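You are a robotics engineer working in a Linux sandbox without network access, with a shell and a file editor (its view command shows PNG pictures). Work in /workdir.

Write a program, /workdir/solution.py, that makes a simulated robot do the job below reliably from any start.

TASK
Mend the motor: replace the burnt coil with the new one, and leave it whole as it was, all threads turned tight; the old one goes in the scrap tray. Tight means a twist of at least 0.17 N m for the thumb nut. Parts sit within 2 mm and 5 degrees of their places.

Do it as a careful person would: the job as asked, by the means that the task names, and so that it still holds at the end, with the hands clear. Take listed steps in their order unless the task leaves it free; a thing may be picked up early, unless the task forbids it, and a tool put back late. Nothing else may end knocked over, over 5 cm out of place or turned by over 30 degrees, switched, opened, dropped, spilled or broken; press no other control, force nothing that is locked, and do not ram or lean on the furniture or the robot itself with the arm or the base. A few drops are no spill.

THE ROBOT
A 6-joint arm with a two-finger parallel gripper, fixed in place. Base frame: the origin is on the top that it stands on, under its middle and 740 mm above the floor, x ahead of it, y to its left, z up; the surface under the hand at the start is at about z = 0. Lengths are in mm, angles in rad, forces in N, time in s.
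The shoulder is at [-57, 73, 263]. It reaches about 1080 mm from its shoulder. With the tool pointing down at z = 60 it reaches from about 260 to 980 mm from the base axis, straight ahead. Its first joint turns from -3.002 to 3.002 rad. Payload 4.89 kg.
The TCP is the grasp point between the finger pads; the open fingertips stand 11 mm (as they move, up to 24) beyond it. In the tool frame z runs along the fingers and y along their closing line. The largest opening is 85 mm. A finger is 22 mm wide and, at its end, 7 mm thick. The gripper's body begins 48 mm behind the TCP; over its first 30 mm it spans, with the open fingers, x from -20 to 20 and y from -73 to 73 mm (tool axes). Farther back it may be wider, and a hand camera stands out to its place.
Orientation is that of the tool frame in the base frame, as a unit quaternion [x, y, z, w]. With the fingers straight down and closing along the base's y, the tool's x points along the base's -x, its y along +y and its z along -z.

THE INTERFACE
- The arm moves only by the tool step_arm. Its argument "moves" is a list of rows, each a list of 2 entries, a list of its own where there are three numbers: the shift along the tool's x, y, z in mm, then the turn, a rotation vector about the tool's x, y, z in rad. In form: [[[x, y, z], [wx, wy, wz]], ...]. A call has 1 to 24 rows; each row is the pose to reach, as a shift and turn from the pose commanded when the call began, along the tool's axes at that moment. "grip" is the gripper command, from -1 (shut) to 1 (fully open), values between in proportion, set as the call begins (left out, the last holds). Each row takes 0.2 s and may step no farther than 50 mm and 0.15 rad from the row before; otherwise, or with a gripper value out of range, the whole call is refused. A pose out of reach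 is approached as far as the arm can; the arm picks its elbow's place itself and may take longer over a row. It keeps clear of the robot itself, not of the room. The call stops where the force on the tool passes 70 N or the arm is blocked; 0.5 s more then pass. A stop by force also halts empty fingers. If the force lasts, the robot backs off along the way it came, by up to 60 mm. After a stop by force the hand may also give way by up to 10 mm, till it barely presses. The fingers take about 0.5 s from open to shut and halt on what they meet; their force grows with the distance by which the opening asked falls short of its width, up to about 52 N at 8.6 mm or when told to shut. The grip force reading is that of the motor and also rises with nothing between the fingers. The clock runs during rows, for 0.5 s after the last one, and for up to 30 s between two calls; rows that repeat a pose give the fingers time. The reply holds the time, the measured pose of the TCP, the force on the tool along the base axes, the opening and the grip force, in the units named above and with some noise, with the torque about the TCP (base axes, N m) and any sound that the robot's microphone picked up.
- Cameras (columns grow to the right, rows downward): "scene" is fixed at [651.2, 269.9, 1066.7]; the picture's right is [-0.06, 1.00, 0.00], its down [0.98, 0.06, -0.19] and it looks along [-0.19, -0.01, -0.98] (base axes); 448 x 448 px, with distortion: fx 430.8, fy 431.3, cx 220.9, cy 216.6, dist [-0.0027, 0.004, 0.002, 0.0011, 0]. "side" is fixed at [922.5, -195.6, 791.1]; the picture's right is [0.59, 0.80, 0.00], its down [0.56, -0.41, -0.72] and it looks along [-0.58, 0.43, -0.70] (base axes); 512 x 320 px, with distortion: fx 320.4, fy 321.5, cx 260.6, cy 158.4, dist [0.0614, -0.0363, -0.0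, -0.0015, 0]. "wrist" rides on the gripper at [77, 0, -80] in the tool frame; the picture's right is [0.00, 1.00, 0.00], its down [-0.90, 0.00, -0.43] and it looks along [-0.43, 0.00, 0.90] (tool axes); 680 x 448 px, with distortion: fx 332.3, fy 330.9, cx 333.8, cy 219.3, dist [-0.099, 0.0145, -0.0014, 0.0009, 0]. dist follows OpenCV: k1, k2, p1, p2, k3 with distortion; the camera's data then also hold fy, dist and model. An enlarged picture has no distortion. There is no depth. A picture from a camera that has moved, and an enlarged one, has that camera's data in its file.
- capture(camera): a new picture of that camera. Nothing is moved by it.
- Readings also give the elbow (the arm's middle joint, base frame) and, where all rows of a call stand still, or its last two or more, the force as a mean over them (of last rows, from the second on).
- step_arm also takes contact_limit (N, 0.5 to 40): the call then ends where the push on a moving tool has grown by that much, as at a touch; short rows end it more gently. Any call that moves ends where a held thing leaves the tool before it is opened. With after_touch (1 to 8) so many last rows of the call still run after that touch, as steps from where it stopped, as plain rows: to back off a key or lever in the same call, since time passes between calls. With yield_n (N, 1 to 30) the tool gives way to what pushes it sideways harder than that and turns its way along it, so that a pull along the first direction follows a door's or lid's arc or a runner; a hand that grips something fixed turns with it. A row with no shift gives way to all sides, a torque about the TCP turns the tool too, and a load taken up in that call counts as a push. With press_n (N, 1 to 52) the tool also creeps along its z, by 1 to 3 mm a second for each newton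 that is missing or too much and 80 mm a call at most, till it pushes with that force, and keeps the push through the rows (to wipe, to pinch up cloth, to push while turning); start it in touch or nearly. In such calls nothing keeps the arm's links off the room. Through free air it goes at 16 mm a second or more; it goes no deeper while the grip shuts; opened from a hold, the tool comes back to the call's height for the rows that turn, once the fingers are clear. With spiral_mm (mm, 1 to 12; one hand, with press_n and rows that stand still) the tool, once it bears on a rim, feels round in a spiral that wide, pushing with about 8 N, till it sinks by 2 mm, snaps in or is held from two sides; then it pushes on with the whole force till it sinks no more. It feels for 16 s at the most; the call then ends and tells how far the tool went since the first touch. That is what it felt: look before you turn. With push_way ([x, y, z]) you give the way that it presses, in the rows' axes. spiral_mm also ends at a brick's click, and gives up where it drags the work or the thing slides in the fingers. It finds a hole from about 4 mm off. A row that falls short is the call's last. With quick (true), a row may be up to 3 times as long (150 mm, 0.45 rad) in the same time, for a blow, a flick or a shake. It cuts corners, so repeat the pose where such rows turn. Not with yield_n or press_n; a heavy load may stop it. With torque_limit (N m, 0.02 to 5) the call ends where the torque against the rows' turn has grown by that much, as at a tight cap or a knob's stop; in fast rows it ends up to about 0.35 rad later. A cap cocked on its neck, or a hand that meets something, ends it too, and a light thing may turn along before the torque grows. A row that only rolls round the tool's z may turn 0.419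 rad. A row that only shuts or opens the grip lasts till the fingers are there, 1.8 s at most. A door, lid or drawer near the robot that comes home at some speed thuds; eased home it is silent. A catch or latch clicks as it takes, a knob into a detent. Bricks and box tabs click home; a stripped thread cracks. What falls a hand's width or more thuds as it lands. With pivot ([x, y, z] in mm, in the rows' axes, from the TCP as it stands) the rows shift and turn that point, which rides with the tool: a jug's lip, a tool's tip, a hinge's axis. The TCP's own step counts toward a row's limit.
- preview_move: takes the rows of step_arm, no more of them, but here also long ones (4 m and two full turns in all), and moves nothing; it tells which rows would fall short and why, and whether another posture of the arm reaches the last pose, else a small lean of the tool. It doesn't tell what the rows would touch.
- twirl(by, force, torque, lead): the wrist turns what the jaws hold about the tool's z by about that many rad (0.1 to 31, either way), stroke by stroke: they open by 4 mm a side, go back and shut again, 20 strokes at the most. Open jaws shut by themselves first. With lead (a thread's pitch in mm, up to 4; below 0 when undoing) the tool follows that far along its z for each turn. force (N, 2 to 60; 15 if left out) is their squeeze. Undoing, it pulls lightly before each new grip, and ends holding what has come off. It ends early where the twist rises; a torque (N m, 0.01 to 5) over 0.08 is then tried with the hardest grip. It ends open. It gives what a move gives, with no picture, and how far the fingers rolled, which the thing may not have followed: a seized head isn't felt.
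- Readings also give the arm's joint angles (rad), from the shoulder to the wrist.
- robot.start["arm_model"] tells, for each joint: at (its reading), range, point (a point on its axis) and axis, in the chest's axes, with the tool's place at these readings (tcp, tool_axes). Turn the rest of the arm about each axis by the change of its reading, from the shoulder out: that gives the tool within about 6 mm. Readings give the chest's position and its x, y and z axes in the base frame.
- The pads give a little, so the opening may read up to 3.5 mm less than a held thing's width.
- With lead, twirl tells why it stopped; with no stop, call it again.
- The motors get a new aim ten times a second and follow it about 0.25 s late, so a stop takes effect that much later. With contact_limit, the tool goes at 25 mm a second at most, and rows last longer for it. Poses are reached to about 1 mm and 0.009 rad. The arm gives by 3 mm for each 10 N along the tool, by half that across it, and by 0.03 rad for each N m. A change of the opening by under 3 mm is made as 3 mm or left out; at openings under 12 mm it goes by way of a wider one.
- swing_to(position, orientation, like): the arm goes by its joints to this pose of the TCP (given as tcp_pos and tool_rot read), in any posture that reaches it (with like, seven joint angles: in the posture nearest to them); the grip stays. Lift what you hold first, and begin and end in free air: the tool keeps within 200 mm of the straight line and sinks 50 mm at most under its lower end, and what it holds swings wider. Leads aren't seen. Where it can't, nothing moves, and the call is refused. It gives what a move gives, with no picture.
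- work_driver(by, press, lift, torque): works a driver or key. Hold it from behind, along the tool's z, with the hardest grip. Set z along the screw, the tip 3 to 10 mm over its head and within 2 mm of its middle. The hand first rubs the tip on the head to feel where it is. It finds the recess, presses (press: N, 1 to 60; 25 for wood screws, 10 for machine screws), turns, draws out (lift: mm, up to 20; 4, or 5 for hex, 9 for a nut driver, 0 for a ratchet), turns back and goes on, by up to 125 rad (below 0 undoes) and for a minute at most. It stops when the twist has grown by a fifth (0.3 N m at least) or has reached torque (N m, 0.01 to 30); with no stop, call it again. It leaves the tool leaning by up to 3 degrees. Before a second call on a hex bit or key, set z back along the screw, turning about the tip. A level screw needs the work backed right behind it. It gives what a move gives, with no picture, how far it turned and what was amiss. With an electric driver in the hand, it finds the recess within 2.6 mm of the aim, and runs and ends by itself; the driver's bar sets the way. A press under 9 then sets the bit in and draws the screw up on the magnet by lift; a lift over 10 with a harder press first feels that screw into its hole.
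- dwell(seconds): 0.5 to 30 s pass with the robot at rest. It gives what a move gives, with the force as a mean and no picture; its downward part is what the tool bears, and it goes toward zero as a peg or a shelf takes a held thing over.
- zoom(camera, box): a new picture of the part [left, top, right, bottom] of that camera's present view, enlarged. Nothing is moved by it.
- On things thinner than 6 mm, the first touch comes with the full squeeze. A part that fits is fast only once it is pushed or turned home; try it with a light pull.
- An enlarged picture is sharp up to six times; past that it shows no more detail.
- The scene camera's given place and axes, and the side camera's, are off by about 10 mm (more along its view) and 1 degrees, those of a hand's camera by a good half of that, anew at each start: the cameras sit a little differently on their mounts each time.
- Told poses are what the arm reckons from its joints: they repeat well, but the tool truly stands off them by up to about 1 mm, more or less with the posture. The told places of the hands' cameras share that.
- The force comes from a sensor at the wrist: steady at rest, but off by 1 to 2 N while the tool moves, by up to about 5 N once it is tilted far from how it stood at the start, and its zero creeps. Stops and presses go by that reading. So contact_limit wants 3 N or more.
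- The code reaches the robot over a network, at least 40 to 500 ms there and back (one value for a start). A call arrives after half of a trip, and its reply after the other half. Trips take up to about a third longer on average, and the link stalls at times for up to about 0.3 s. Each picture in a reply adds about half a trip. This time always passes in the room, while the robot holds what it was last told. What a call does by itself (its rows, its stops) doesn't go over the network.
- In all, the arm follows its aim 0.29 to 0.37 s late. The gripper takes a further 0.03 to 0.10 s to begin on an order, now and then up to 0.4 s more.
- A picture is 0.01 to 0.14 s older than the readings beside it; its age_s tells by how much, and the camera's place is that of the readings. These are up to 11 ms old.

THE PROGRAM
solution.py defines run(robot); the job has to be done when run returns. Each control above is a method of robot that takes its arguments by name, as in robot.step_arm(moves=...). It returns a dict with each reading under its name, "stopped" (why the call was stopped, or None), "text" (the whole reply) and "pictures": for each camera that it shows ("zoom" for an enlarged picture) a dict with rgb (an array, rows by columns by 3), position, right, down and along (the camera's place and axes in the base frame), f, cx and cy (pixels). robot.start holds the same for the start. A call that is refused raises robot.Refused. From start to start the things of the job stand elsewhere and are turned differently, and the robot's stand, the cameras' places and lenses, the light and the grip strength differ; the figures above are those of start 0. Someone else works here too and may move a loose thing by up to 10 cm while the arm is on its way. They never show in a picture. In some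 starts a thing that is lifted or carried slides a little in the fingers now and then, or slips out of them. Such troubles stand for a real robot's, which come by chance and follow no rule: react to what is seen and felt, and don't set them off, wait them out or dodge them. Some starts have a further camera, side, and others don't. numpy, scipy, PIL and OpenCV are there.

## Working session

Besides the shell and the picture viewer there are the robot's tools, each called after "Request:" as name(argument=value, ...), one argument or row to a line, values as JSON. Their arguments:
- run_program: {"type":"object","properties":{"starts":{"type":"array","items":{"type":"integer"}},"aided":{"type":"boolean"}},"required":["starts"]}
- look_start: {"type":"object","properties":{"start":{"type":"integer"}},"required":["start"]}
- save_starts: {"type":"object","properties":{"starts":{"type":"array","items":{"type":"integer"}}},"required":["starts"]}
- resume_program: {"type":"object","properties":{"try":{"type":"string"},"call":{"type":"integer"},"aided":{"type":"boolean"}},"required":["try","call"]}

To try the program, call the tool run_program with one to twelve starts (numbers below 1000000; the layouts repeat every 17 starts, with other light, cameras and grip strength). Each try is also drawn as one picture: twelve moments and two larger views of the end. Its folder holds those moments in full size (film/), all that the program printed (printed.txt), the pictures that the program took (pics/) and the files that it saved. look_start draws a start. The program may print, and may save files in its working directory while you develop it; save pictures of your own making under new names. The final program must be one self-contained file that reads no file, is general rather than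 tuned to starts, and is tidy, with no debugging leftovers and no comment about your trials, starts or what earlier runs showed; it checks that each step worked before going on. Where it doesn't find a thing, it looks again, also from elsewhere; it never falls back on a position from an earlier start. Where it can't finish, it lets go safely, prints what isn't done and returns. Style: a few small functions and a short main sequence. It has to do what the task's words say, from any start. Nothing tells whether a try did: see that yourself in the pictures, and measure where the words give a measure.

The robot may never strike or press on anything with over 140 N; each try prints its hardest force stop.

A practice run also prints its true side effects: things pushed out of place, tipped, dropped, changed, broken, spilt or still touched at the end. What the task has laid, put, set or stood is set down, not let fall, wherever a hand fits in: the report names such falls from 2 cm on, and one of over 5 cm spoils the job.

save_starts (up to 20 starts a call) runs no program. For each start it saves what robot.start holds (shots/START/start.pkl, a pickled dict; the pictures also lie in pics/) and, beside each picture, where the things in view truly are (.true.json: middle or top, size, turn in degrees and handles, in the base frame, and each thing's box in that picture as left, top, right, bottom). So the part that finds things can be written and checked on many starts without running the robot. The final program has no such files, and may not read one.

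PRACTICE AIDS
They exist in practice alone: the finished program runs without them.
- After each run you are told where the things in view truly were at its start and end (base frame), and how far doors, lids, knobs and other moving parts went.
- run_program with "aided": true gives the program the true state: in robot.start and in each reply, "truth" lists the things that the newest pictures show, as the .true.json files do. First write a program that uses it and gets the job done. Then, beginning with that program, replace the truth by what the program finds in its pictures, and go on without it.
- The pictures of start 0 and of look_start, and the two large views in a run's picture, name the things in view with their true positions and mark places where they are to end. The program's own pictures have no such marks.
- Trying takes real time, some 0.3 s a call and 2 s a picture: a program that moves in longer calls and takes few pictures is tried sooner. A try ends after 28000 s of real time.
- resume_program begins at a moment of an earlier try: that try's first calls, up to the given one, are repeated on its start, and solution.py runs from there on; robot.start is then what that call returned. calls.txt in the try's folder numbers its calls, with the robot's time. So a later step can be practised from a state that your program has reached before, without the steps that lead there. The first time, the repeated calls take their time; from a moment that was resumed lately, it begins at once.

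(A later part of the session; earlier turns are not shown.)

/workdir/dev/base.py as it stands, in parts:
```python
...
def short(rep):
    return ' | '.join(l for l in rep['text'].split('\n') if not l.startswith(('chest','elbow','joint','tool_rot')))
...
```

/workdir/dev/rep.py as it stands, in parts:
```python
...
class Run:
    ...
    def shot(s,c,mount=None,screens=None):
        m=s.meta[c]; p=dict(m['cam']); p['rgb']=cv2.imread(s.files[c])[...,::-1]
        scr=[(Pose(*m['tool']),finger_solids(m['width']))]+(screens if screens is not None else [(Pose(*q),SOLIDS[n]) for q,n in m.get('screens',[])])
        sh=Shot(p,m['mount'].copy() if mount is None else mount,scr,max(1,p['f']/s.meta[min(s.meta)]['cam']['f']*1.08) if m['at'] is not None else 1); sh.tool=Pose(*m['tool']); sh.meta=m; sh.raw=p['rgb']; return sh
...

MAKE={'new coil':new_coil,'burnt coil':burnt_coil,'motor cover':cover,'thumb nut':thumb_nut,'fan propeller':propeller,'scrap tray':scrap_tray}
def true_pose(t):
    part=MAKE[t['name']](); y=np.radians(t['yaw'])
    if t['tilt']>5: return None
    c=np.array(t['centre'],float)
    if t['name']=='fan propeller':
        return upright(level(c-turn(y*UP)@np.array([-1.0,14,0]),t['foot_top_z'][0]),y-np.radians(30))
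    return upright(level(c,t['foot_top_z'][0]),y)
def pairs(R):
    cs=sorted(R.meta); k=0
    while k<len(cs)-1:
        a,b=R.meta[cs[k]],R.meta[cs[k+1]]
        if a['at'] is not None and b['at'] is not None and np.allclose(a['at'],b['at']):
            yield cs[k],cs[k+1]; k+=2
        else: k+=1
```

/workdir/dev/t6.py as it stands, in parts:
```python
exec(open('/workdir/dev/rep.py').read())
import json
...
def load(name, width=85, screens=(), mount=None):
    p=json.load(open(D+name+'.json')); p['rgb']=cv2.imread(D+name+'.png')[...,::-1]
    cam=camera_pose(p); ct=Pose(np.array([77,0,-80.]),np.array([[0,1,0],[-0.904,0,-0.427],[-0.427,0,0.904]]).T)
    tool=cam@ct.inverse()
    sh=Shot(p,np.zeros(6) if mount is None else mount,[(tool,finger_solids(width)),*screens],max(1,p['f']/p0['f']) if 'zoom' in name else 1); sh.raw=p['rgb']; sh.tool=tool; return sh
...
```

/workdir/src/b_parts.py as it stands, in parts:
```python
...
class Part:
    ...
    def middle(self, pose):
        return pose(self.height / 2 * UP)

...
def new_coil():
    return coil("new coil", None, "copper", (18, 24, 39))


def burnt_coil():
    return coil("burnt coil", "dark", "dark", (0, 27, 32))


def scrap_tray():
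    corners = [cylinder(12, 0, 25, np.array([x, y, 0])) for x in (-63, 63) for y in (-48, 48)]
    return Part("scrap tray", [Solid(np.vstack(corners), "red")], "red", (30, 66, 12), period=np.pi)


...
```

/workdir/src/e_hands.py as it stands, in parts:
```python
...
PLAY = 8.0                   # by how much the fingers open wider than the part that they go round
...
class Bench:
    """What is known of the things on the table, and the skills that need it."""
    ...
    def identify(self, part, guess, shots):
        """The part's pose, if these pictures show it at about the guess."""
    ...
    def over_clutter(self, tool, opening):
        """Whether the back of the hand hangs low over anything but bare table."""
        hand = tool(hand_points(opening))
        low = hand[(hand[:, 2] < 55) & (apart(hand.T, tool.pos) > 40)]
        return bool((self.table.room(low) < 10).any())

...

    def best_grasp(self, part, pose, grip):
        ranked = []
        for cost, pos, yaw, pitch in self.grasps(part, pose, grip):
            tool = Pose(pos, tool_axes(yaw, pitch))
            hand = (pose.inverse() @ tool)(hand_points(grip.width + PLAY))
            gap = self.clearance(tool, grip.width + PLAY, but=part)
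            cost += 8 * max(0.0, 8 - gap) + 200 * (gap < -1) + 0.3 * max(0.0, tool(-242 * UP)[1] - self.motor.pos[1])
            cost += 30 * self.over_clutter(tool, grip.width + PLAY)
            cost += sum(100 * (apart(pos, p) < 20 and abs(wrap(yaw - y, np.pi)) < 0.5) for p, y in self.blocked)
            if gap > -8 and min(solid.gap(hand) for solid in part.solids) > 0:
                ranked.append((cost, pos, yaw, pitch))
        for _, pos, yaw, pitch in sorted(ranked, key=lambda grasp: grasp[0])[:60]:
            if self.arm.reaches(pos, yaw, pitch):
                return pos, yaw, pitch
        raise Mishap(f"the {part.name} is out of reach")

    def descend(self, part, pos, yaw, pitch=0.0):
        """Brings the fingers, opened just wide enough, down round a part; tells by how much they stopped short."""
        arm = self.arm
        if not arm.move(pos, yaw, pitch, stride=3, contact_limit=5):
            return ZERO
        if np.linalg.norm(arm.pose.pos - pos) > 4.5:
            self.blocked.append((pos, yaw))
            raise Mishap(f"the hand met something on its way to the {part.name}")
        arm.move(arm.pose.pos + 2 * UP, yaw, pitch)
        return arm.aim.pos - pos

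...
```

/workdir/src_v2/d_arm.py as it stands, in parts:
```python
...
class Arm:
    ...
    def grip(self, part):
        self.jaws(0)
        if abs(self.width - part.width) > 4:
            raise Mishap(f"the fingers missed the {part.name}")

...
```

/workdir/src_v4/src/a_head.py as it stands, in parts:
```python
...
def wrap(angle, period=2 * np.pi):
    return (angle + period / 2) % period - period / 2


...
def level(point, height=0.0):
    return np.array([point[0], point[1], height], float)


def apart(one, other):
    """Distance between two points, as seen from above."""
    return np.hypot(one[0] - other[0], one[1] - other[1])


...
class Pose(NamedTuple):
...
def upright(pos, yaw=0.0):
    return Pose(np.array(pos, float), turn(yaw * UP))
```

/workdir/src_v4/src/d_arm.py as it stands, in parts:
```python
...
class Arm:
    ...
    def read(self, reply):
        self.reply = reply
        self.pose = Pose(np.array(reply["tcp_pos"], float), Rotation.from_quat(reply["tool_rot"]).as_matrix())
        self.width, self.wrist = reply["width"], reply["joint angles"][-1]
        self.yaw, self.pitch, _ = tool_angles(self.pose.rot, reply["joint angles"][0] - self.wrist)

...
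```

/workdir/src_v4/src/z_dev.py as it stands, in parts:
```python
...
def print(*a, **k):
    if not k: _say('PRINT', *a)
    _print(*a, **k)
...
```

```bash
cd /workdir; cp final_v4.py solution.py; d=runs/$(ls -t runs | head -1); echo $d; cut -c1-230 $d/log.txt | head -150
```

```text
runs/080_start1058
   0.0 #0 STEP _restore
   0.0 #0 PRINT [('motor rotor', [400.0, 250.0, 86.0], 0.0), ('new coil', [509.0, 199.0, 31.0], -104.0), ('motor cover', [600.0, 50.0, 18.0], 6.0), ('thumb nut', [540.0, 249.0, 8.0], -65.0), ('thumb nut', [520.0, 159.0, 8.0], -111
   0.0 #0 STEP refit new coil
 439.6 #1    step 2 {'grip': 1.0} [430.3, 99.2, 339.5] j6 -0.103 F [-0.5, 0.2, 0.3] Tz -0.01 w 84.8  
 441.9 #3    step 7 {'grip': 1.0} [510.2, 299.0, 284.8] j6 0.33 F [0.0, -0.1, 0.4] Tz 0.02 w 84.8  
 444.1 #5    step 6 {'grip': 1.0} [510.5, 138.8, 285.8] j6 0.003 F [-0.3, 0.4, 0.1] Tz -0.02 w 84.8  
 444.1 #6   sight new coil [4, 6] [509.5  216.64  20.34] tilt 60.0 yaw 2.8 0.91; [465.62 240.12  26.72] tilt 90.0 yaw 90.7 0.24
 444.1 #6  examine new coil [509.27 216.68  21.11] tilt 60.0 yaw 3.0 mid [510.16 199.82  30.86] TRUE [509.0, 199.0, 31.0] tilt 61 yaw -104.0 z [-8.0, 69.0]
 444.1 #7  grasp new coil [510.25 198.12  41.03] [93.   -7.29]
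 449.7 #8    step 14 {'grip': 0.55} [510.8, 191.7, 184.8] j6 -1.562 F [0.1, 0.2, 0.8] Tz 0.03 w 66.0  
 451.2 #9    step 4 {'grip': 0.55} [510.4, 191.4, 85.4] j6 -1.562 F [0.2, -0.1, 1.2] Tz 0.02 w 66.0  
 455.4 #11    step 17 {'contact_limit': 5} [509.2, 196.9, 47.0] j6 -1.55 F [0.6, 0.0, 2.8] Tz 0.0 w 66.0 stopped in row 17: the force on the tool changed by as much as was ask 
 455.4 #11 PRINT Trouble: the hand met something on its way to the new coil.
 456.5 #12    step 1 {'grip': 0.79} [509.0, 196.9, 46.9] j6 -1.55 F [0.0, 0.1, 1.2] Tz 0.0 w 76.0  
 458.2 #13    step 5 {} [509.5, 191.9, 86.5] j6 -1.56 F [0.1, 0.5, 0.5] Tz -0.01 w 76.0  
 460.1 #14    step 6 {} [509.2, 191.6, 184.9] j6 -1.499 F [0.1, 0.1, -0.3] Tz -0.01 w 76.0  
 461.6 #15    step 4 {} [508.7, 191.8, 284.9] j6 -1.499 F [0.6, 0.6, 0.0] Tz -0.01 w 76.0  
 465.1 #16    step 14 {'grip': 1.0} [429.3, 99.6, 339.8] j6 -0.093 F [0.3, 0.5, 0.7] Tz -0.01 w 84.8  
 467.5 #18    step 7 {'grip': 1.0} [509.5, 290.5, 289.6] j6 0.321 F [0.0, 0.0, 0.3] Tz 0.0 w 84.8  
 469.6 #20    step 6 {'grip': 1.0} [509.9, 129.8, 290.0] j6 -0.01 F [-0.4, 0.6, 0.9] Tz 0.02 w 84.8  
 469.6 #21  examine new coil [509.14 216.52  21.11] tilt 60.0 yaw 3.1 mid [510.06 199.66  30.86] TRUE [509.0, 199.0, 31.0] tilt 61 yaw -104.0 z [-8.0, 69.0]
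 469.6 #22  grasp new coil [510.15 197.96  41.03] [93.12 -7.29]
 473.6 #23    step 14 {'grip': 0.55} [510.6, 193.0, 184.8] j6 -1.567 F [0.3, -0.1, 1.4] Tz 0.03 w 66.0  
 475.1 #24    step 4 {'grip': 0.55} [509.8, 192.6, 85.4] j6 -1.567 F [0.0, 0.2, 1.0] Tz 0.03 w 66.0  
 479.0 #26    step 16 {'contact_limit': 5} [509.1, 197.1, 46.9] j6 -1.557 F [0.7, -0.1, 2.1] Tz 0.01 w 66.0 stopped in row 15: the force on the tool changed by as much as was ask 
 479.0 #26 PRINT Trouble: the hand met something on its way to the new coil.
 480.3 #27    step 1 {'grip': 0.79} [509.0, 197.2, 46.9] j6 -1.557 F [0.0, 0.1, 0.9] Tz 0.02 w 76.0  
 482.0 #28    step 5 {} [509.1, 191.8, 86.8] j6 -1.569 F [0.2, 0.0, -0.1] Tz 0.0 w 76.0  
 483.9 #29    step 6 {} [509.0, 192.0, 185.2] j6 -1.492 F [0.2, 0.4, -0.2] Tz -0.01 w 76.0  
 485.4 #30    step 4 {} [508.7, 192.1, 285.1] j6 -1.492 F [0.1, 0.3, -0.3] Tz -0.01 w 76.0  
 488.9 #31    step 14 {'grip': 1.0} [429.5, 99.4, 339.4] j6 -0.096 F [0.3, 0.3, 0.0] Tz 0.0 w 84.8  
 491.2 #33    step 7 {'grip': 1.0} [510.3, 290.1, 290.7] j6 0.323 F [0.0, -0.2, 0.2] Tz 0.0 w 84.8  
 493.4 #35    step 6 {'grip': 1.0} [509.2, 129.3, 290.6] j6 -0.007 F [-0.4, 0.7, 0.9] Tz 0.01 w 84.8  
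 493.4 #36  examine new coil [509.01 216.67  21.11] tilt 60.0 yaw 3.3 mid [509.98 199.82  30.86] TRUE [509.0, 199.0, 31.0] tilt 61 yaw -104.0 z [-8.0, 69.0]
 493.4 #37  grasp new coil [510.08 198.12  41.03] [93.29 -7.29]
 497.4 #38    step 14 {'grip': 0.55} [510.4, 192.3, 184.9] j6 -1.567 F [0.3, -0.1, 1.0] Tz 0.03 w 66.0  
 498.9 #39    step 4 {'grip': 0.55} [510.3, 192.2, 85.6] j6 -1.567 F [0.4, 0.3, 0.6] Tz 0.01 w 66.0  
 503.0 #41    step 17 {'contact_limit': 5} [508.8, 196.7, 46.9] j6 -1.557 F [0.0, 0.3, 2.3] Tz 0.02 w 66.0 stopped in row 16: the force on the tool changed by as much as was ask 
 503.0 #41 PRINT Trouble: the hand met something on its way to the new coil.
 504.1 #42    step 1 {'grip': 0.79} [508.8, 196.7, 46.8] j6 -1.557 F [0.1, 0.5, 0.9] Tz 0.01 w 76.0  
 506.0 #43    step 5 {} [508.7, 192.0, 87.0] j6 -1.567 F [0.1, -0.1, 0.7] Tz -0.02 w 76.0  
 507.9 #44    step 6 {} [509.4, 191.8, 185.4] j6 -1.503 F [-0.5, 0.0, 0.1] Tz -0.02 w 76.0  
 509.4 #45    step 4 {} [508.8, 191.6, 284.6] j6 -1.503 F [-0.4, 0.5, 0.3] Tz -0.01 w 76.0  
 512.9 #46    step 14 {'grip': 1.0} [430.2, 98.7, 340.5] j6 -0.096 F [0.5, 0.2, 0.3] Tz 0.0 w 84.8  
 515.2 #48    step 7 {'grip': 1.0} [510.4, 290.1, 289.7] j6 0.321 F [-0.2, 0.4, 0.3] Tz 0.0 w 84.8  
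 517.4 #50    step 6 {'grip': 1.0} [510.7, 129.4, 289.9] j6 -0.009 F [-0.1, 0.9, 0.2] Tz 0.0 w 84.8  
 517.4 #51  examine new coil [508.97 216.76  21.11] tilt 60.0 yaw 3.4 mid [509.97 199.9   30.86] TRUE [509.0, 199.0, 31.0] tilt 61 yaw -104.0 z [-8.0, 69.0]
 517.4 #52  grasp new coil [510.07 198.2   41.03] [93.41 -7.29]
 521.5 #53    step 14 {'grip': 0.55} [510.4, 192.3, 184.9] j6 -1.566 F [0.3, 0.2, 1.2] Tz 0.01 w 66.0  
 523.0 #54    step 4 {'grip': 0.55} [510.2, 193.1, 85.5] j6 -1.564 F [0.4, 0.2, 0.9] Tz 0.02 w 66.0  
 526.8 #56    step 16 {'contact_limit': 5} [508.8, 197.3, 46.8] j6 -1.553 F [1.2, -0.3, 2.4] Tz -0.01 w 66.0 stopped in row 15: the force on the tool changed by as much as was ask 
 526.8 #56 PRINT Trouble: the hand met something on its way to the new coil.
 527.9 #57    step 1 {'grip': 0.79} [508.7, 197.3, 46.7] j6 -1.553 F [0.5, -0.2, 0.9] Tz -0.01 w 76.0  
 529.6 #58    step 5 {} [508.7, 192.0, 86.6] j6 -1.566 F [0.8, 0.3, 0.4] Tz -0.02 w 76.0  
 531.5 #59    step 6 {} [508.5, 190.9, 185.4] j6 -1.508 F [0.0, 0.3, 0.2] Tz -0.01 w 76.0  
 533.0 #60    step 4 {} [508.0, 190.9, 284.8] j6 -1.508 F [-0.1, 0.1, 0.2] Tz -0.02 w 76.0  
 536.5 #61    step 14 {'grip': 1.0} [429.5, 97.7, 339.1] j6 -0.11 F [0.1, 0.7, 0.4] Tz 0.01 w 84.8  
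 538.8 #63    step 7 {'grip': 1.0} [509.2, 288.8, 290.4] j6 0.312 F [-0.1, 0.2, 0.3] Tz -0.02 w 84.8  
 540.8 #65    step 5 {'grip': 1.0} [509.5, 129.1, 290.4] j6 -0.017 F [0.0, 0.9, 0.2] Tz 0.02 w 84.8  
 540.8 #66  examine new coil [509.14 216.73  21.11] tilt 60.0 yaw 3.2 mid [510.08 199.86  30.86] TRUE [509.0, 199.0, 31.0] tilt 61 yaw -104.0 z [-8.0, 69.0]
 540.8 #67  grasp new coil [510.18 198.16  41.03] [93.19 -7.29]
 544.8 #68    step 14 {'grip': 0.55} [510.1, 192.5, 184.7] j6 -1.566 F [0.4, -0.3, 1.2] Tz 0.02 w 66.0  
 546.3 #69    step 4 {'grip': 0.55} [510.6, 192.6, 85.9] j6 -1.564 F [0.7, 0.1, 0.8] Tz 0.03 w 66.0  
 550.3 #71    step 17 {'contact_limit': 5} [508.7, 196.9, 46.9] j6 -1.555 F [0.2, 0.1, 2.1] Tz 0.01 w 66.0 stopped in row 16: the force on the tool changed by as much as was ask 
 550.3 #71 PRINT Trouble: the hand met something on its way to the new coil.
 551.4 #72    step 1 {'grip': 0.79} [508.7, 196.9, 46.8] j6 -1.564 F [0.3, 0.0, 1.0] Tz 0.01 w 76.0  
 553.1 #73    step 5 {} [509.0, 192.0, 86.9] j6 -1.574 F [0.1, -0.2, 0.4] Tz 0.0 w 76.0  
 555.0 #74    step 6 {} [508.5, 192.1, 185.2] j6 -1.504 F [-0.2, 0.2, 0.2] Tz 0.0 w 76.0  
 556.5 #75    step 4 {} [508.0, 191.7, 285.4] j6 -1.504 F [0.4, -0.2, 0.1] Tz -0.01 w 76.0  
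 560.0 #76    step 14 {'grip': 1.0} [430.5, 99.3, 339.7] j6 -0.099 F [0.2, 0.5, 0.2] Tz -0.02 w 85.2  
 562.3 #78    step 7 {'grip': 1.0} [509.4, 289.9, 289.9] j6 0.314 F [-0.2, 0.0, 0.2] Tz 0.0 w 85.2  
 564.4 #80    step 6 {'grip': 1.0} [509.9, 129.9, 290.4] j6 -0.014 F [0.4, 0.5, 0.4] Tz 0.01 w 85.2  
 564.4 #81  examine new coil [509.19 216.69  21.11] tilt 60.0 yaw 3.3 mid [510.15 199.83  30.86] TRUE [509.0, 199.0, 31.0] tilt 61 yaw -104.0 z [-8.0, 69.0]
 564.4 #82  grasp new coil [510.25 198.13  41.03] [93.27 -7.29]
 568.5 #83    step 14 {'grip': 0.55} [510.5, 192.6, 184.8] j6 -1.562 F [0.6, -0.1, 1.0] Tz 0.03 w 66.0  
 570.0 #84    step 4 {'grip': 0.55} [510.9, 192.4, 85.1] j6 -1.562 F [0.4, 0.3, 1.0] Tz 0.01 w 66.0  
 573.9 #86    step 16 {'contact_limit': 5} [509.1, 196.8, 46.8] j6 -1.553 F [0.9, -0.1, 2.2] Tz 0.0 w 66.0 stopped in row 15: the force on the tool changed by as much as was ask 
 573.9 #86 PRINT Trouble: the hand met something on its way to the new coil.
 575.0 #87    step 1 {'grip': 0.79} [509.1, 196.8, 46.8] j6 -1.553 F [0.5, -0.1, 1.2] Tz 0.0 w 76.0  
 576.7 #88    step 5 {} [509.5, 191.5, 86.3] j6 -1.564 F [0.8, -0.3, 0.1] Tz -0.01 w 76.0  
 578.7 #89    step 6 {} [508.3, 190.8, 185.3] j6 -1.504 F [0.8, 0.0, 0.0] Tz 0.0 w 76.0  
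 580.2 #90    step 4 {} [507.8, 191.0, 285.4] j6 -1.504 F [0.2, 0.2, -0.4] Tz -0.01 w 76.0  
 583.7 #91    step 14 {'grip': 1.0} [429.1, 98.7, 339.1] j6 -0.103 F [0.4, 0.6, 0.2] Tz 0.0 w 85.2  
 586.0 #93    step 7 {'grip': 1.0} [509.0, 289.2, 290.1] j6 0.316 F [0.2, 0.2, 0.0] Tz 0.01 w 85.2  
 587.9 #95    step 5 {'grip': 1.0} [509.6, 129.3, 289.8] j6 -0.014 F [0.2, 0.7, 0.3] Tz 0.0 w 85.2  
 587.9 #96  examine new coil [509.46 216.54  21.11] tilt 60.0 yaw 3.1 mid [510.36 199.67  30.86] TRUE [509.0, 199.0, 31.0] tilt 61 yaw -104.0 z [-8.0, 69.0]
 587.9 #97  grasp new coil [510.45 197.97  41.03] [93.07 -7.29]
 592.0 #98    step 14 {'grip': 0.55} [510.9, 192.0, 184.7] j6 -1.564 F [0.4, -0.9, 1.1] Tz 0.03 w 66.0  
 593.4 #99    step 4 {'grip': 0.55} [510.7, 191.8, 85.4] j6 -1.564 F [0.5, 0.0, 1.3] Tz 0.04 w 66.0  
 597.5 #101    step 17 {'contact_limit': 5} [509.0, 197.4, 46.8] j6 -1.552 F [0.6, -0.6, 2.3] Tz 0.02 w 66.0 stopped in row 16: the force on the tool changed by as much as was ask 
 597.5 #101 PRINT Trouble: the hand met something on its way to the new coil.
 598.6 #102    step 1 {'grip': 0.79} [509.0, 197.4, 46.8] j6 -1.552 F [0.3, -0.3, 1.0] Tz 0.02 w 76.0  
 600.3 #103    step 5 {} [509.5, 191.9, 86.5] j6 -1.573 F [0.3, -0.2, 0.7] Tz 0.0 w 76.0  
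 602.2 #104    step 6 {} [508.7, 192.8, 185.5] j6 -1.504 F [0.4, 0.2, 0.2] Tz -0.02 w 76.0  
 603.7 #105    step 4 {} [507.8, 192.7, 284.5] j6 -1.504 F [0.3, 0.0, -0.2] Tz -0.02 w 76.0  
 607.1 #106    step 14 {'grip': 1.0} [429.6, 98.7, 339.6] j6 -0.099 F [0.6, 0.7, 0.0] Tz 0.01 w 85.2  
 609.5 #108    step 7 {'grip': 1.0} [509.1, 289.6, 289.8] j6 0.316 F [0.1, 0.0, 0.4] Tz 0.0 w 85.2  
 611.4 #110    step 5 {'grip': 1.0} [510.1, 129.4, 290.3] j6 -0.014 F [0.3, 0.7, 0.5] Tz 0.01 w 85.2  
 611.4 #111  examine new coil [509.04 216.71  21.11] tilt 60.0 yaw 3.2 mid [509.99 199.85  30.86] TRUE [509.0, 199.0, 31.0] tilt 61 yaw -104.0 z [-8.0, 69.0]
 611.4 #112  grasp new coil [510.09 198.15  41.03] [93.23 -7.29]
 615.4 #113    step 14 {'grip': 0.55} [510.7, 192.4, 185.3] j6 -1.569 F [0.4, 0.2, 1.6] Tz 0.02 w 66.0  
 616.9 #114    step 4 {'grip': 0.55} [510.8, 192.3, 85.8] j6 -1.567 F [0.4, 0.3, 1.3] Tz 0.03 w 66.0  
 620.9 #116    step 16 {'contact_limit': 5} [509.0, 196.8, 47.0] j6 -1.559 F [0.5, 0.1, 2.4] Tz 0.03 w 66.0 stopped in row 16: the force on the tool changed by as much as was ask 
 620.9 #116 PRINT Trouble: the hand met something on its way to the new coil.
 621.8 #117    step 1 {'grip': 0.79} [509.0, 196.9, 46.9] j6 -1.559 F [0.1, 0.2, 1.1] Tz 0.02 w 76.0  
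 623.7 #118    step 5 {} [509.2, 191.3, 86.6] j6 -1.569 F [0.7, 0.2, 0.8] Tz 0.01 w 76.0  
 625.6 #119    step 6 {} [509.3, 192.0, 185.0] j6 -1.503 F [0.6, 0.3, 0.4] Tz 0.0 w 76.0  
 627.0 #120    step 4 {} [508.6, 191.8, 284.9] j6 -1.503 F [0.6, -0.1, 0.3] Tz -0.01 w 76.0  
 630.5 #121    step 14 {'grip': 1.0} [430.0, 99.6, 340.0] j6 -0.098 F [0.4, 0.4, 0.2] Tz 0.02 w 85.2  
 632.9 #123    step 7 {'grip': 1.0} [509.4, 289.9, 289.8] j6 0.318 F [0.1, 0.2, 0.9] Tz 0.03 w 85.2  
 635.0 #125    step 6 {'grip': 1.0} [509.6, 129.7, 290.4] j6 -0.012 F [0.2, 0.4, 0.6] Tz 0.0 w 85.2  
 635.0 #126  examine new coil [509.18 216.67  21.11] tilt 60.0 yaw 3.1 mid [510.1  199.81  30.86] TRUE [509.0, 199.0, 31.0] tilt 61 yaw -104.0 z [-8.0, 69.0]
 635.0 #127  grasp new coil [510.2  198.11  41.03] [93.12 -7.29]
 639.0 #128    step 14 {'grip': 0.55} [510.6, 191.9, 184.8] j6 -1.562 F [0.6, 0.2, 1.4] Tz 0.02 w 66.0  
 640.5 #129    step 4 {'grip': 0.55} [510.8, 192.9, 85.4] j6 -1.559 F [0.8, 0.1, 1.5] Tz 0.04 w 66.0  
 644.5 #131    step 16 {'contact_limit': 5} [508.9, 196.8, 46.8] j6 -1.55 F [1.4, -0.2, 2.4] Tz 0.05 w 66.0 stopped in row 16: the force on the tool changed by as much as was ask 
 644.5 #131 PRINT Trouble: the hand met something on its way to the new coil.
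 645.6 #132    step 1 {'grip': 0.79} [508.9, 196.8, 46.7] j6 -1.55 F [0.5, 0.1, 1.1] Tz 0.04 w 76.0  
 647.2 #133    step 5 {} [509.0, 192.3, 86.5] j6 -1.56 F [0.4, 0.7, 0.8] Tz 0.01 w 76.0  
 649.1 #134    step 6 {} [509.0, 192.4, 185.3] j6 -1.496 F [0.2, 0.1, 0.2] Tz 0.0 w 76.0  
 650.6 #135    step 4 {} [508.9, 191.4, 284.9] j6 -1.497 F [0.1, 0.5, 0.3] Tz -0.01 w 76.0  
 654.1 #136    step 14 {'grip': 1.0} [430.0, 99.6, 339.8] j6 -0.093 F [-0.1, 0.3, 0.0] Tz 0.02 w 85.2  
 656.4 #138    step 7 {'grip': 1.0} [509.4, 289.8, 290.2] j6 0.318 F [0.5, -0.2, 0.1] Tz 0.02 w 85.2  
 658.4 #140    step 5 {'grip': 1.0} [510.1, 129.7, 290.3] j6 -0.012 F [0.4, 0.9, 0.9] Tz 0.01 w 85.2  
 658.4 #141  examine new coil [509.13 216.71  21.11] tilt 60.0 yaw 3.3 mid [510.11 199.85  30.86] TRUE [509.0, 199.0, 31.0] tilt 61 yaw -104.0 z [-8.0, 69.0]
 658.4 #142  grasp new coil [510.21 198.15  41.03] [93.33 -7.29]
 662.4 #143    step 14 {'grip': 0.55} [510.3, 192.4, 184.9] j6 -1.566 F [0.8, -0.3, 1.2] Tz 0.02 w 66.0  
 663.9 #144    step 4 {'grip': 0.55} [510.8, 192.2, 85.7] j6 -1.566 F [0.6, 0.1, 1.1] Tz 0.04 w 66.0  
 667.9 #146    step 17 {'contact_limit': 5} [508.1, 197.5, 47.1] j6 -1.555 F [0.9, 0.1, 2.0] Tz 0.05 w 66.0 stopped in row 16: the force on the tool changed by as much as was ask 
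 667.9 #146 PRINT Trouble: the hand met something on its way to the new coil.
 669.0 #147    step 1 {'grip': 0.79} [508.1, 197.5, 47.0] j6 -1.555 F [0.5, 0.4, 0.9] Tz 0.03 w 76.0  
 670.7 #148    step 5 {} [508.8, 192.0, 87.0] j6 -1.566 F [0.9, 0.0, 0.7] Tz 0.03 w 76.0  
 672.6 #149    step 6 {} [508.6, 192.0, 184.9] j6 -1.501 F [0.1, 0.3, -0.2] Tz 0.01 w 76.0  
 674.1 #150    step 4 {} [508.3, 191.9, 284.8] j6 -1.501 F [0.9, 0.3, 0.0] Tz 0.01 w 76.0  
 677.6 #151    step 14 {'grip': 1.0} [430.0, 98.4, 339.8] j6 -0.099 F [0.7, 0.4, 0.3] Tz 0.0 w 85.2  
 679.9 #153    step 7 {'grip': 1.0} [509.6, 290.0, 289.7] j6 0.319 F [0.5, -0.4, 0.4] Tz 0.02 w 85.2  
 682.0 #155    step 6 {'grip': 1.0} [510.6, 129.1, 290.2] j6 -0.014 F [0.2, 0.7, 0.7] Tz 0.0 w 85.2  
 682.0 #156  examine new coil [509.05 216.5   21.11] tilt 60.0 yaw 3.4 mid [510.06 199.64  30.86] TRUE [509.0, 199.0, 31.0] tilt 61 yaw -104.0 z [-8.0, 69.0]
 682.0 #157  grasp new coil [510.17 197.94  41.03] [93.44 -7.29]
 686.1 #158    step 14 {'grip': 0.55} [510.2, 191.6, 185.2] j6 -1.574 F [0.8, 0.2, 1.3] Tz 0.04 w 66.0  
 687.6 #159    step 4 {'grip': 0.55} [510.8, 191.9, 85.5] j6 -1.574 F [0.7, -0.1, 1.3] Tz 0.02 w 66.0  
 691.8 #161    step 17 {'contact_limit': 5} [509.1, 197.0, 46.8] j6 -1.562 F [1.2, 0.0, 2.3] Tz 0.03 w 66.0 stopped in row 16: the force on the tool changed by as much as was ask 
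 691.8 #161 PRINT Trouble: the hand met something on its way to the new coil.
 692.9 #162    step 1 {'grip': 0.79} [509.1, 197.0, 46.8] j6 -1.562 F [0.7, -0.1, 1.0] Tz 0.05 w 76.0  
 694.5 #163    step 5 {} [509.7, 191.5, 86.4] j6 -1.574 F [0.6, 0.3, 0.4] Tz 0.01 w 76.0  
 696.4 #164    step 6 {} [509.7, 191.9, 185.5] j6 -1.508 F [0.0, 0.1, 0.1] Tz 0.0 w 76.0  
 697.9 #165    step 4 {} [508.7, 191.7, 284.7] j6 -1.508 F [0.5, 0.6, 0.4] Tz 0.0 w 76.0  
 701.4 #166    step 14 {'grip': 1.0} [430.0, 99.1, 339.7] j6 -0.096 F [0.6, 1.0, 0.4] Tz 0.02 w 85.2  
 703.7 #168    step 7 {'grip': 1.0} [510.0, 289.3, 289.6] j6 0.319 F [0.8, 0.2, 0.6] Tz 0.02 w 85.2  
 705.7 #170    step 5 {'grip': 1.0} [509.3, 129.1, 290.0] j6 -0.01 F [0.5, 0.5, 0.4] Tz 0.02 w 85.2  
```

```bash
cd /workdir; python3 - <<'EOF'
p='/workdir/src/e_hands.py'; s=open(p).read()
old='''            cost += 30 * self.over_clutter(tool, grip.width + PLAY)
            cost += sum(100 * (apart(pos, p) < 20 and abs(wrap(yaw - y, np.pi)) < 0.5) for p, y in self.blocked)
'''
new='''            cost += 30 * self.over_clutter(tool, grip.width + PLAY) + 100 * self.balks(pos, yaw)
'''
assert old in s; s=s.replace(old,new)
old='''    def best_grasp(self, part, pose, grip):
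'''
new='''    def balks(self, pos, yaw):
        """How often the hand has been stopped on its way to this grasp."""
        return sum(apart(pos, p) < 20 and abs(wrap(yaw - y, np.pi)) < 0.5 for p, y in self.blocked)

    def best_grasp(self, part, pose, grip):
'''
assert old in s; s=s.replace(old,new)
old='''tells by how much they stopped short."""
'''
new='''tells by how much they stopped short.
        Where they have been stopped before, a shallower grip has to do."""
'''
assert old in s; s=s.replace(old,new)
old='''        if np.linalg.norm(arm.pose.pos - pos) > 4.5:
'''
new='''        if np.linalg.norm(arm.pose.pos - pos) > 4.5 + 2.5 * min(self.balks(pos, yaw), 4):
'''
assert old in s; s=s.replace(old,new)
open(p,'w').write(s)
EOF
./mk.sh dev/x20.py
```

```text
1376 solution.py
9fcdb79086dd69c13d68c6d3a06baa7c  solution.py
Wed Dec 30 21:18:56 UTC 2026
```

Request:
resume_program(
  try="077_start1058",
  call=240,
  aided=true,
)

```text
start 1058: the program ran to its end; ended at 604 s after 92 calls; force stops 0; side effects: none; picture: runs/081_start1058/film.png
truly, at the start (base frame, mm): new coil middle [616.0, 170.0, 20.0], turned -91.0 degrees; motor cover middle [400.0, 250.0, 81.0], turned 0.0 degrees; thumb nut middle [354.0, 250.0, 93.0], turned 0.0 degrees; thumb nut middle [446.0, 250.0, 93.0], turned 0.0 degrees; fan propeller middle [399.0, 264.0, 134.0], turned 0.0 degrees; burnt coil middle [400.0, 250.0, 58.0], turned 0.0 degrees; motor scrap top [785.0, 293.0, 4.0], turned 8.0 degrees; fan motor leaflet middle [349.0, 547.0, 133.0], turned 6.0 degrees
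truly, at the end (base frame, mm): motor rotor middle [400.0, 250.0, 86.0], turned 0.0 degrees; new coil middle [400.0, 249.0, 58.0], turned 124.0 degrees; motor cover middle [600.0, 50.0, 18.0], turned 6.0 degrees; thumb nut middle [540.0, 249.0, 8.0], turned -65.0 degrees; thumb nut middle [520.0, 159.0, 8.0], turned -111.0 degrees; fan propeller middle [409.0, 73.0, 18.0], turned 0.0 degrees; burnt coil middle [785.0, 293.0, 24.0], turned 3.0 degrees; motor scrap top [785.0, 293.0, 4.0], turned 8.0 degrees; rotor stand middle [590.0, 360.0, 8.0], turned 0.0 degrees; pivot block middle [260.0, -70.0, 15.0], turned -14.0 degrees; fan motor leaflet middle [349.0, 547.0, 133.0], turned 6.0 degrees
[('motor rotor', [400.0, 250.0, 86.0], 0.0), ('new coil', [509.0, 199.0, 31.0], -104.0), ('motor cover', [600.0, 50.0, 18.0], 6.0), ('thumb nut', [540.0, 249.0, 8.0], -65.0), ('thumb nut', [520.0, 159.0, 8.0], -111.0), ('fan propeller', [409.0, 73.0, 18.0], 0.0), ('burnt coil', [785.0, 293.0, 24.0], 3.0), ('motor scrap', None, 8.0), ('pivot block', [260.0, -70.0, 15.0], -14.0)]
Trouble: the hand met something on its way to the new coil.
The motor is mended.
```

```bash
cd /workdir; cp final_v4.py solution.py; d=runs/$(ls -t runs | head -1); echo $d; cut -c1-200 $d/log.txt | sed -n 8,110p
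```

```text
runs/081_start1058
 443.8 #6  examine new coil None mid None TRUE [509.0, 199.0, 31.0] tilt 61 yaw -104.0 z [-8.0, 69.0]
 447.4 #7    step 4 {'grip': 1.0} [510.3, 208.3, 340.2] j6 0.154 F [-0.1, -0.4, 0.0] Tz 0.0 w 84.8  
 447.4 #8   sight new coil [8] [589.66 335.6   19.6 ] tilt 60.0 yaw -164.1 0.57; [819.71 333.68  -0.07] tilt 0.0 yaw 0.5 0.44; [514.43 157.61  19.07] tilt 60.0 yaw -172.2 0.39
 447.4 #8   sight new coil [8] [449.07 199.46  54.53] tilt 90.0 yaw -179.7 0.40; [391.5  239.28  54.12] tilt 90.0 yaw -0.1 0.36; [471.2  237.46  54.75] tilt 90.0 yaw -89.1 0.31
 447.4 #8   sight new coil [8] [447.61 199.8   68.27] tilt 90.0 yaw -179.4 0.40; [391.6  239.62  66.71] tilt 90.0 yaw -0.2 0.37; [469.77 248.19  67.22] tilt 90.0 yaw -90.4 0.36
 453.8 #9    step 7 {'grip': 1.0} [584.1, 419.2, 288.8] j6 0.469 F [-0.3, 0.2, 0.2] Tz 0.01 w 84.8  
 455.7 #11    step 5 {'grip': 1.0} [585.5, 281.6, 289.8] j6 0.262 F [-0.4, 0.4, 0.4] Tz -0.01 w 84.8  
 455.7 #12   sight new coil [10, 12] [567.03 357.23  26.2 ] tilt 90.0 yaw 90.2 0.33; [567.27 367.68  25.38] tilt 90.0 yaw 89.6 0.23
 455.7 #12  examine new coil None mid None TRUE [509.0, 199.0, 31.0] tilt 61 yaw -104.0 z [-8.0, 69.0]
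 461.2 #13    step 14 {'grip': 1.0} [511.2, 208.7, 339.8] j6 -1.412 F [0.1, 0.4, 0.3] Tz 0.0 w 84.8  
 461.2 #14   sight new coil [14] [509.95 167.61   9.28] tilt 30.0 yaw 178.9 0.53; [340.63 240.21  23.11] tilt 60.0 yaw 32.7 0.52; [706.3  251.94  22.91] tilt 60.0 yaw 96.5 0.50
 461.2 #14   sight new coil [14] [379.12 217.71  46.65] tilt 60.0 yaw -88.6 0.47; [474.45 255.53  54.52] tilt 90.0 yaw -103.0 0.40; [435.21 261.7   55.2 ] tilt 90.0 yaw 77.6 0.35
 461.2 #14   sight new coil [14] [436.75 257.19  67.7 ] tilt 90.0 yaw 77.8 0.39; [384.3  242.28  58.83] tilt 60.0 yaw -89.4 0.38; [456.01 214.42  66.9 ] tilt 90.0 yaw 173.4 0.30
 467.3 #15    step 4 {'grip': 1.0} [419.9, 177.1, 287.9] j6 -1.456 F [0.4, 0.0, 0.3] Tz 0.03 w 84.8  
 469.4 #17    step 6 {'grip': 1.0} [579.7, 177.2, 287.8] j6 -1.489 F [-0.4, 0.3, 0.2] Tz -0.01 w 84.8  
 469.4 #18   sight new coil [16, 18] [512.97 173.83   7.92] tilt 30.0 yaw -164.7 0.38; [506.89 141.5    9.57] tilt 30.0 yaw -149.5 0.16
 469.4 #18  examine new coil None mid None TRUE [509.0, 199.0, 31.0] tilt 61 yaw -104.0 z [-8.0, 69.0]
 473.9 #19    step 9 {'grip': 1.0} [290.2, 242.0, 291.1] j6 -1.173 F [0.0, 0.5, 0.5] Tz 0.0 w 84.8  
 475.8 #21    step 5 {'grip': 1.0} [419.9, 226.0, 291.5] j6 -1.332 F [-0.5, 0.5, 0.1] Tz 0.02 w 84.8  
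 475.8 #22   sight new coil [20, 22] [370.64 220.8   31.01] tilt 90.0 yaw -92.5 0.27; [382.59 242.74  17.99] tilt 60.0 yaw -32.5 0.22
 475.8 #22   sight new coil [20, 22] [344.3  203.34  32.99] tilt 30.0 yaw 128.9 0.18; [355.11 221.28  52.35] tilt 90.0 yaw 171.9 0.17
 475.8 #22  examine new coil None mid None TRUE [509.0, 199.0, 31.0] tilt 61 yaw -104.0 z [-8.0, 69.0]
 482.6 #23    step 13 {'grip': 1.0} [467.4, 217.0, 316.4] j6 0.257 F [-0.2, 0.3, 0.1] Tz 0.0 w 84.8  
 485.9 #24    step 13 {'grip': 1.0} [510.8, 208.9, 340.1] j6 1.735 F [-0.1, 0.3, 0.3] Tz 0.01 w 84.8  
 485.9 #25   sight new coil [25] [507.29 214.93  20.75] tilt 60.0 yaw 3.9 0.92; [508.76 187.21  29.94] tilt 90.0 yaw 3.8 0.53; [726.2  329.43  11.4 ] tilt 30.0 yaw -47.9 0.42
 485.9 #25   sight new coil [25] [454.68 228.93  24.83] tilt 0.0 yaw 0.7 0.38; [454.09 297.24  54.17] tilt 90.0 yaw 0.1 0.37; [453.65 258.84  45.05] tilt 60.0 yaw 1.7 0.32
 485.9 #25   sight new coil [25] [478.7  272.82  67.43] tilt 90.0 yaw -89.6 0.38; [460.07 245.26  47.34] tilt 30.0 yaw -11.9 0.34; [455.06 260.71  58.66] tilt 60.0 yaw 0.8 0.28
 491.5 #26    step 4 {'grip': 1.0} [598.7, 197.3, 289.9] j6 1.689 F [-0.5, 0.1, 0.2] Tz 0.01 w 84.8  
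 493.6 #28    step 6 {'grip': 1.0} [438.4, 198.3, 289.9] j6 1.737 F [0.4, -0.1, 0.5] Tz 0.01 w 84.8  
 493.6 #29   sight new coil [27, 29] [508.08 214.56  19.84] tilt 60.0 yaw 3.3 0.83; [504.73 236.47  27.33] tilt 90.0 yaw -90.0 0.23
 493.6 #29  examine new coil [508.12 214.81  21.11] tilt 60.0 yaw 3.3 mid [509.09 197.95  30.86] TRUE [509.0, 199.0, 31.0] tilt 61 yaw -104.0 z [-8.0, 69.0]
 493.6 #33  grasp new coil [509.6  189.12  36.52] [-86.71  57.3 ]
 499.3 #34    step 9 {'grip': 0.55} [511.2, 152.2, 185.4] j6 0.838 F [1.5, -1.0, 3.5] Tz 0.19 w 66.0  
 501.8 #35    step 5 {'grip': 0.55} [511.9, 151.2, 60.5] j6 0.833 F [1.7, -1.7, 3.4] Tz 0.24 w 66.0  
 506.0 #37    step 17 {'contact_limit': 5} [509.9, 187.3, 39.1] j6 0.93 F [2.2, -2.5, 3.8] Tz 0.25 w 66.0 stopped in row 17: the force on the tool changed by as much as was ask 
 506.0 #37 PRINT Trouble: the hand met something on its way to the new coil.
 507.1 #38    step 1 {'grip': 0.79} [509.9, 187.3, 39.1] j6 0.93 F [1.9, -1.3, 3.1] Tz 0.25 w 76.0  
 508.8 #39    step 5 {} [511.5, 154.0, 60.7] j6 0.838 F [1.8, -0.9, 3.3] Tz 0.24 w 76.0  
 511.3 #40    step 9 {} [511.6, 154.1, 185.1] j6 1.559 F [-0.1, -0.2, 0.5] Tz 0.0 w 76.0  
 512.8 #41    step 4 {} [511.4, 154.3, 285.0] j6 1.559 F [-0.1, 0.1, 0.1] Tz -0.02 w 76.0  
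 516.0 #42    step 13 {'grip': 1.0} [429.5, 99.5, 339.9] j6 -0.099 F [0.0, 0.2, 0.5] Tz 0.0 w 84.8  
 518.4 #44    step 7 {'grip': 1.0} [508.6, 288.6, 289.5] j6 0.318 F [-0.1, -0.2, 0.4] Tz 0.0 w 84.8  
 520.5 #46    step 6 {'grip': 1.0} [508.9, 127.9, 290.2] j6 -0.014 F [0.0, 1.1, 0.4] Tz -0.01 w 84.8  
 520.5 #47  examine new coil [509.16 216.81  21.11] tilt 60.0 yaw 3.3 mid [510.14 199.95  30.86] TRUE [509.0, 199.0, 31.0] tilt 61 yaw -104.0 z [-8.0, 69.0]
 520.5 #48  grasp new coil [510.23 198.25  41.03] [93.3  -7.29]
 524.5 #49    step 14 {'grip': 0.55} [510.5, 192.6, 185.2] j6 -1.564 F [0.1, 0.0, 1.0] Tz 0.01 w 66.0  
 526.0 #50    step 4 {'grip': 0.55} [510.7, 192.4, 85.3] j6 -1.564 F [0.4, 0.3, 1.0] Tz 0.01 w 66.0  
 529.9 #52    step 16 {'contact_limit': 5} [509.2, 197.1, 46.9] j6 -1.553 F [1.0, 0.4, 2.0] Tz 0.0 w 66.0 stopped in row 15: the force on the tool changed by as much as was ask 
 530.9 #53    step 2 {} [509.0, 197.1, 48.9] j6 -1.559 F [0.3, -0.1, 0.7] Tz 0.0 w 66.0  
 530.9 #53  descend short [ 0.86 -0.64  7.87]
 532.8 #54    step 1 {'grip': -1.0} [509.3, 197.0, 49.0] j6 -1.559 F [3.4, 0.4, 0.9] Tz -0.03 w 57.2  
 533.9 #55    step 2 {} [508.2, 196.8, 52.1] j6 -1.559 F [0.6, 0.4, -2.8] Tz 0.01 w 57.2  
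 535.1 #57    step 2 {} [508.8, 197.0, 91.2] j6 -1.566 F [0.0, 0.5, -3.0] Tz -0.01 w 57.2  
 536.2 #58    step 2 {} [508.9, 196.8, 91.0] j6 -1.504 F [0.2, 0.4, -3.4] Tz -0.01 w 57.2  
 540.9 #59    step 20 {} [634.9, 203.9, 91.5] j6 0.92 F [-0.5, 0.8, -3.1] Tz 0.0 w 57.2  
 543.4 #60    step 9 {} [635.1, 204.3, 91.3] j6 0.471 F [1.7, -1.9, -0.9] Tz 0.04 w 57.2  
 544.5 #61    step 2 {} [635.2, 203.6, 81.7] j6 0.475 F [1.7, -1.7, -0.5] Tz 0.07 w 57.2  
 547.2 #62    step 10 {'contact_limit': 6} [635.0, 204.3, 36.6] j6 0.475 F [1.3, -1.9, -0.3] Tz 0.03 w 57.2  
 549.3 #63    step 22 {'contact_limit': 4} [635.2, 203.9, 31.9] j6 0.468 F [1.8, -1.9, -0.8] Tz 0.08 w 57.2 stopped in row 7: the force on the tool changed by as much as was aske 
 550.4 #64    step 1 {'grip': 0.77} [635.2, 203.9, 32.0] j6 0.468 F [1.7, -1.9, 2.7] Tz 0.06 w 75.5  
 553.1 #65    step 10 {} [681.2, 156.6, 82.0] j6 0.429 F [1.3, -1.5, 1.8] Tz 0.06 w 75.5  
 553.1 #65  set [630.  209.3   0. ] [-45.84  53.04]
 555.2 #66    step 7 {} [680.6, 156.8, 285.6] j6 0.429 F [1.7, -1.8, 2.1] Tz 0.06 w 75.5  
 558.1 #67    step 11 {'grip': 1.0} [629.4, 299.3, 288.1] j6 0.278 F [0.6, 0.6, 0.5] Tz -0.02 w 85.2  
 560.0 #69    step 5 {'grip': 1.0} [629.5, 139.6, 287.2] j6 0.012 F [0.2, 0.7, 0.6] Tz -0.02 w 85.2  
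 560.0 #70   sight new coil [68, 70] [626.53 214.61  -3.05] tilt 0.0 yaw 0.2 0.75
 560.0 #70   sight new coil [68, 70] [626.45 214.55  -2.77] tilt 0.0 yaw 5.4 0.65
 560.0 #70  examine new coil [625.91 214.08  -0.  ] tilt 0.0 yaw 0.3 mid [625.91 214.08  19.5 ] TRUE [625.0, 214.0, 20.0] tilt 0 yaw 124.0 z [0.0, 40.0]
 560.0 #71  grasp new coil [625.91 214.08  54.4 ] [ 0. -0.]
 564.4 #72    step 5 {'grip': 0.32} [626.1, 214.6, 185.2] j6 0.143 F [0.3, 0.0, 0.5] Tz 0.02 w 56.5  
 565.9 #73    step 4 {'grip': 0.32} [625.9, 214.4, 99.2] j6 0.143 F [-0.4, 0.2, 0.3] Tz 0.0 w 56.5  
 570.1 #75    step 16 {'contact_limit': 5} [625.3, 215.2, 54.5] j6 0.143 F [-0.1, 0.6, 0.6] Tz -0.01 w 56.5  
 571.8 #76    step 1 {'grip': -1.0} [625.2, 215.0, 54.5] j6 0.145 F [-0.3, 0.3, 1.4] Tz -0.01 w 48.0  
 573.2 #77    step 4 {} [624.8, 214.9, 66.1] j6 0.143 F [0.0, 0.5, -3.5] Tz -0.02 w 48.0  
 574.4 #78    step 2 {} [625.1, 214.9, 104.3] j6 0.14 F [0.3, 0.3, -3.3] Tz -0.02 w 48.0  
 575.8 #79    step 4 {} [523.9, 230.3, 104.4] j6 0.199 F [0.4, 0.3, -3.0] Tz -0.01 w 48.0  
 577.3 #80    step 4 {} [524.2, 230.2, 201.2] j6 0.199 F [-0.1, 0.9, -3.5] Tz -0.03 w 48.0  
 579.0 #81    step 5 {} [399.9, 249.3, 200.7] j6 0.314 F [0.7, 0.3, -2.9] Tz 0.01 w 48.0  
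 580.1 #82    step 2 {} [400.1, 249.3, 199.6] j6 0.312 F [0.5, 0.2, -3.0] Tz 0.01 w 48.0  
 584.6 #83    step 19 {'contact_limit': 6} [400.0, 249.1, 161.1] j6 0.312 F [0.1, 0.2, -2.4] Tz 0.01 w 48.0  
 589.1 #84    step 19 {'contact_limit': 6} [400.4, 249.1, 123.9] j6 0.312 F [0.2, 0.3, -2.7] Tz 0.03 w 48.0  
 593.6 #85    step 18 {'contact_limit': 6} [400.7, 249.4, 92.4] j6 0.314 F [-0.2, 0.6, -1.9] Tz 0.03 w 48.0 stopped in row 18: the force on the tool changed by as much as was ask 
 594.7 #86    step 1 {'grip': 0.55} [400.7, 249.4, 92.4] j6 0.314 F [0.0, 0.4, 0.6] Tz 0.03 w 66.5  
 596.6 #87    step 6 {} [400.7, 249.2, 284.9] j6 0.312 F [0.4, 0.6, 0.1] Tz 0.0 w 66.5  
 598.1 #88    step 4 {'grip': 1.0} [400.3, 339.7, 303.9] j6 0.508 F [0.2, 0.2, 0.1] Tz -0.01 w 85.2  
 600.2 #90    step 6 {'grip': 1.0} [400.4, 179.5, 303.6] j6 0.134 F [0.4, 0.6, 0.5] Tz 0.0 w 85.2  
 600.2 #91   sight new coil [89, 91] [401.8  249.57  35.74] tilt 0.0 yaw 8.1 0.74; [451.15 239.32  67.1 ] tilt 90.0 yaw -93.9 0.34
 600.2 #91   sight new coil [89, 91] [401.84 249.59  35.58] tilt 0.0 yaw 7.4 0.84; [451.41 238.96  66.44] tilt 90.0 yaw -94.1 0.34
 600.2 #91  examine new coil [401.29 249.26  38.  ] tilt 0.0 yaw 11.6 mid [401.29 249.26  57.5 ] TRUE [400.0, 249.0, 58.0] tilt 0 yaw 124.0 z [38.0, 78.0]
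 600.2 #91 PRINT The motor is mended.
 600.2 #92 END propeller [409.0, 73.0, 18.0] tilt 0 yaw 0.0 z [0.0, 36.0]
 600.2 #92 END nut [540.0, 249.0, 8.0] tilt 0 yaw -65.0 z [0.0, 16.0] | [520.0, 159.0, 8.0] tilt 0 yaw -111.0 z [0.0, 16.0]
 600.2 #92 END cover [600.0, 50.0, 18.0] tilt 0 yaw 6.0 z [0.0, 35.0]
 600.2 #92 END new coil [400.0, 249.0, 58.0] tilt 0 yaw 124.0 z [38.0, 78.0]
 600.2 #92 END rotor [400.0, 250.0, 86.0] tilt 0 yaw 0.0 z [37.0, 135.0] | [590.0, 360.0, 8.0] tilt 0 yaw 0.0 z [0.0, 16.0]
```

```bash
cd /workdir; nproc; cat > dev/t10.py <<'EOF'
import sys
src=sys.argv[1]
exec(open('/workdir/dev/rep.py').read().replace('/workdir/src/','/workdir/'+src+'/'))
from multiprocessing import Pool
import random
jobs=[]
for d in sorted(glob.glob('/workdir/runs/0[4-7]*/shots.pkl')):
    try: R=Run(d[:-10])
    except Exception: continue
    if len(R.files)!=len(R.meta): continue
    for a,b in pairs(R):
        m=R.meta[b]; ts=[t for t in m['truth'] if t['name'] in MAKE and t.get('centre') and apart(t['centre'],m['at'])<25]
        if len(ts)==1 and 'screens' in m: jobs.append((R.dir,a,b,ts[0]))
random.seed(1); random.shuffle(jobs)
sel=[]
for name in MAKE:
    js=[j for j in jobs if j[3]['name']==name]
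    sel+=[j for j in js if j[3]['tilt']<=5][:14]+[j for j in js if j[3]['tilt']>5][:14]
def job(j):
    d,a,b,t=j; R=Run(d); shots=[R.shot(a),R.shot(b)]; m=R.meta[b]
    B=Bench.__new__(Bench); B.old_coil,B.new_coil,B.tray=burnt_coil(),new_coil(),scrap_tray()
    part={'new coil':B.new_coil,'burnt coil':B.old_coil,'scrap tray':B.tray}.get(t['name']) or MAKE[t['name']](); B.parts=[part]
    B.motor=([Pose(*q) for q,n in m['screens'] if n=='motor'] or [None])[0]
    tr=[u for u in m['truth'] if u['name']=='scrap tray']
    if tr and part is not B.tray: B.tray.pose=true_pose(tr[0])
    at=np.array(m['at']); low=max(0,at[2]-part.height/2) if t['tilt']<=5 else 0
    if low>30: part.home=upright(level(at,low))
    r=B.identify(part,upright(level(at,low)),shots)
    return (d.split('/')[-1],b,t['name'],t['tilt'],None if r is None else (round(np.degrees(r.tilt)),round(float(np.linalg.norm(part.middle(r)-t['centre'])),1)))
with Pool(int(sys.argv[2])) as p: out=p.map(job,sel,1)
pickle.dump(out,open('/tmp/reg_%s.pkl'%src,'wb')); print(src,len(jobs),len(out))
EOF
export OMP_NUM_THREADS=1 OPENBLAS_NUM_THREADS=1; n=$(( ($(nproc)+1)/2 )); time (timeout 540 python3 dev/t10.py src_v4 $n & timeout 540 python3 dev/t10.py src $n; wait); python3 - <<'EOF'
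import pickle
a,b=[pickle.load(open('/tmp/reg_%s.pkl'%s,'rb')) for s in ('src_v4','src')]
print('none', sum(x[4] is None for x in a), sum(x[4] is None for x in b), len(a))
for x,y in zip(a,b):
    if (x[4] is None)!=(y[4] is None) or (x[4] and (abs(x[4][0]-y[4][0])>2 or abs(x[4][1]-y[4][1])>0.7)): print(x,y[4])
EOF
```

```text
2
src_v4 499 94
src 499 94
none 7 5 94
('051_start1', 177, 'burnt coil', 0, None) (25, 0.8)
('062_start6', 569, 'burnt coil', 14, (15, 1.3)) (30, 3.3)
('041_start60', 472, 'motor cover', 180, None) (178, 1.2)
real	2m57.565s
user	5m15.878s
sys	0m1.421s
```

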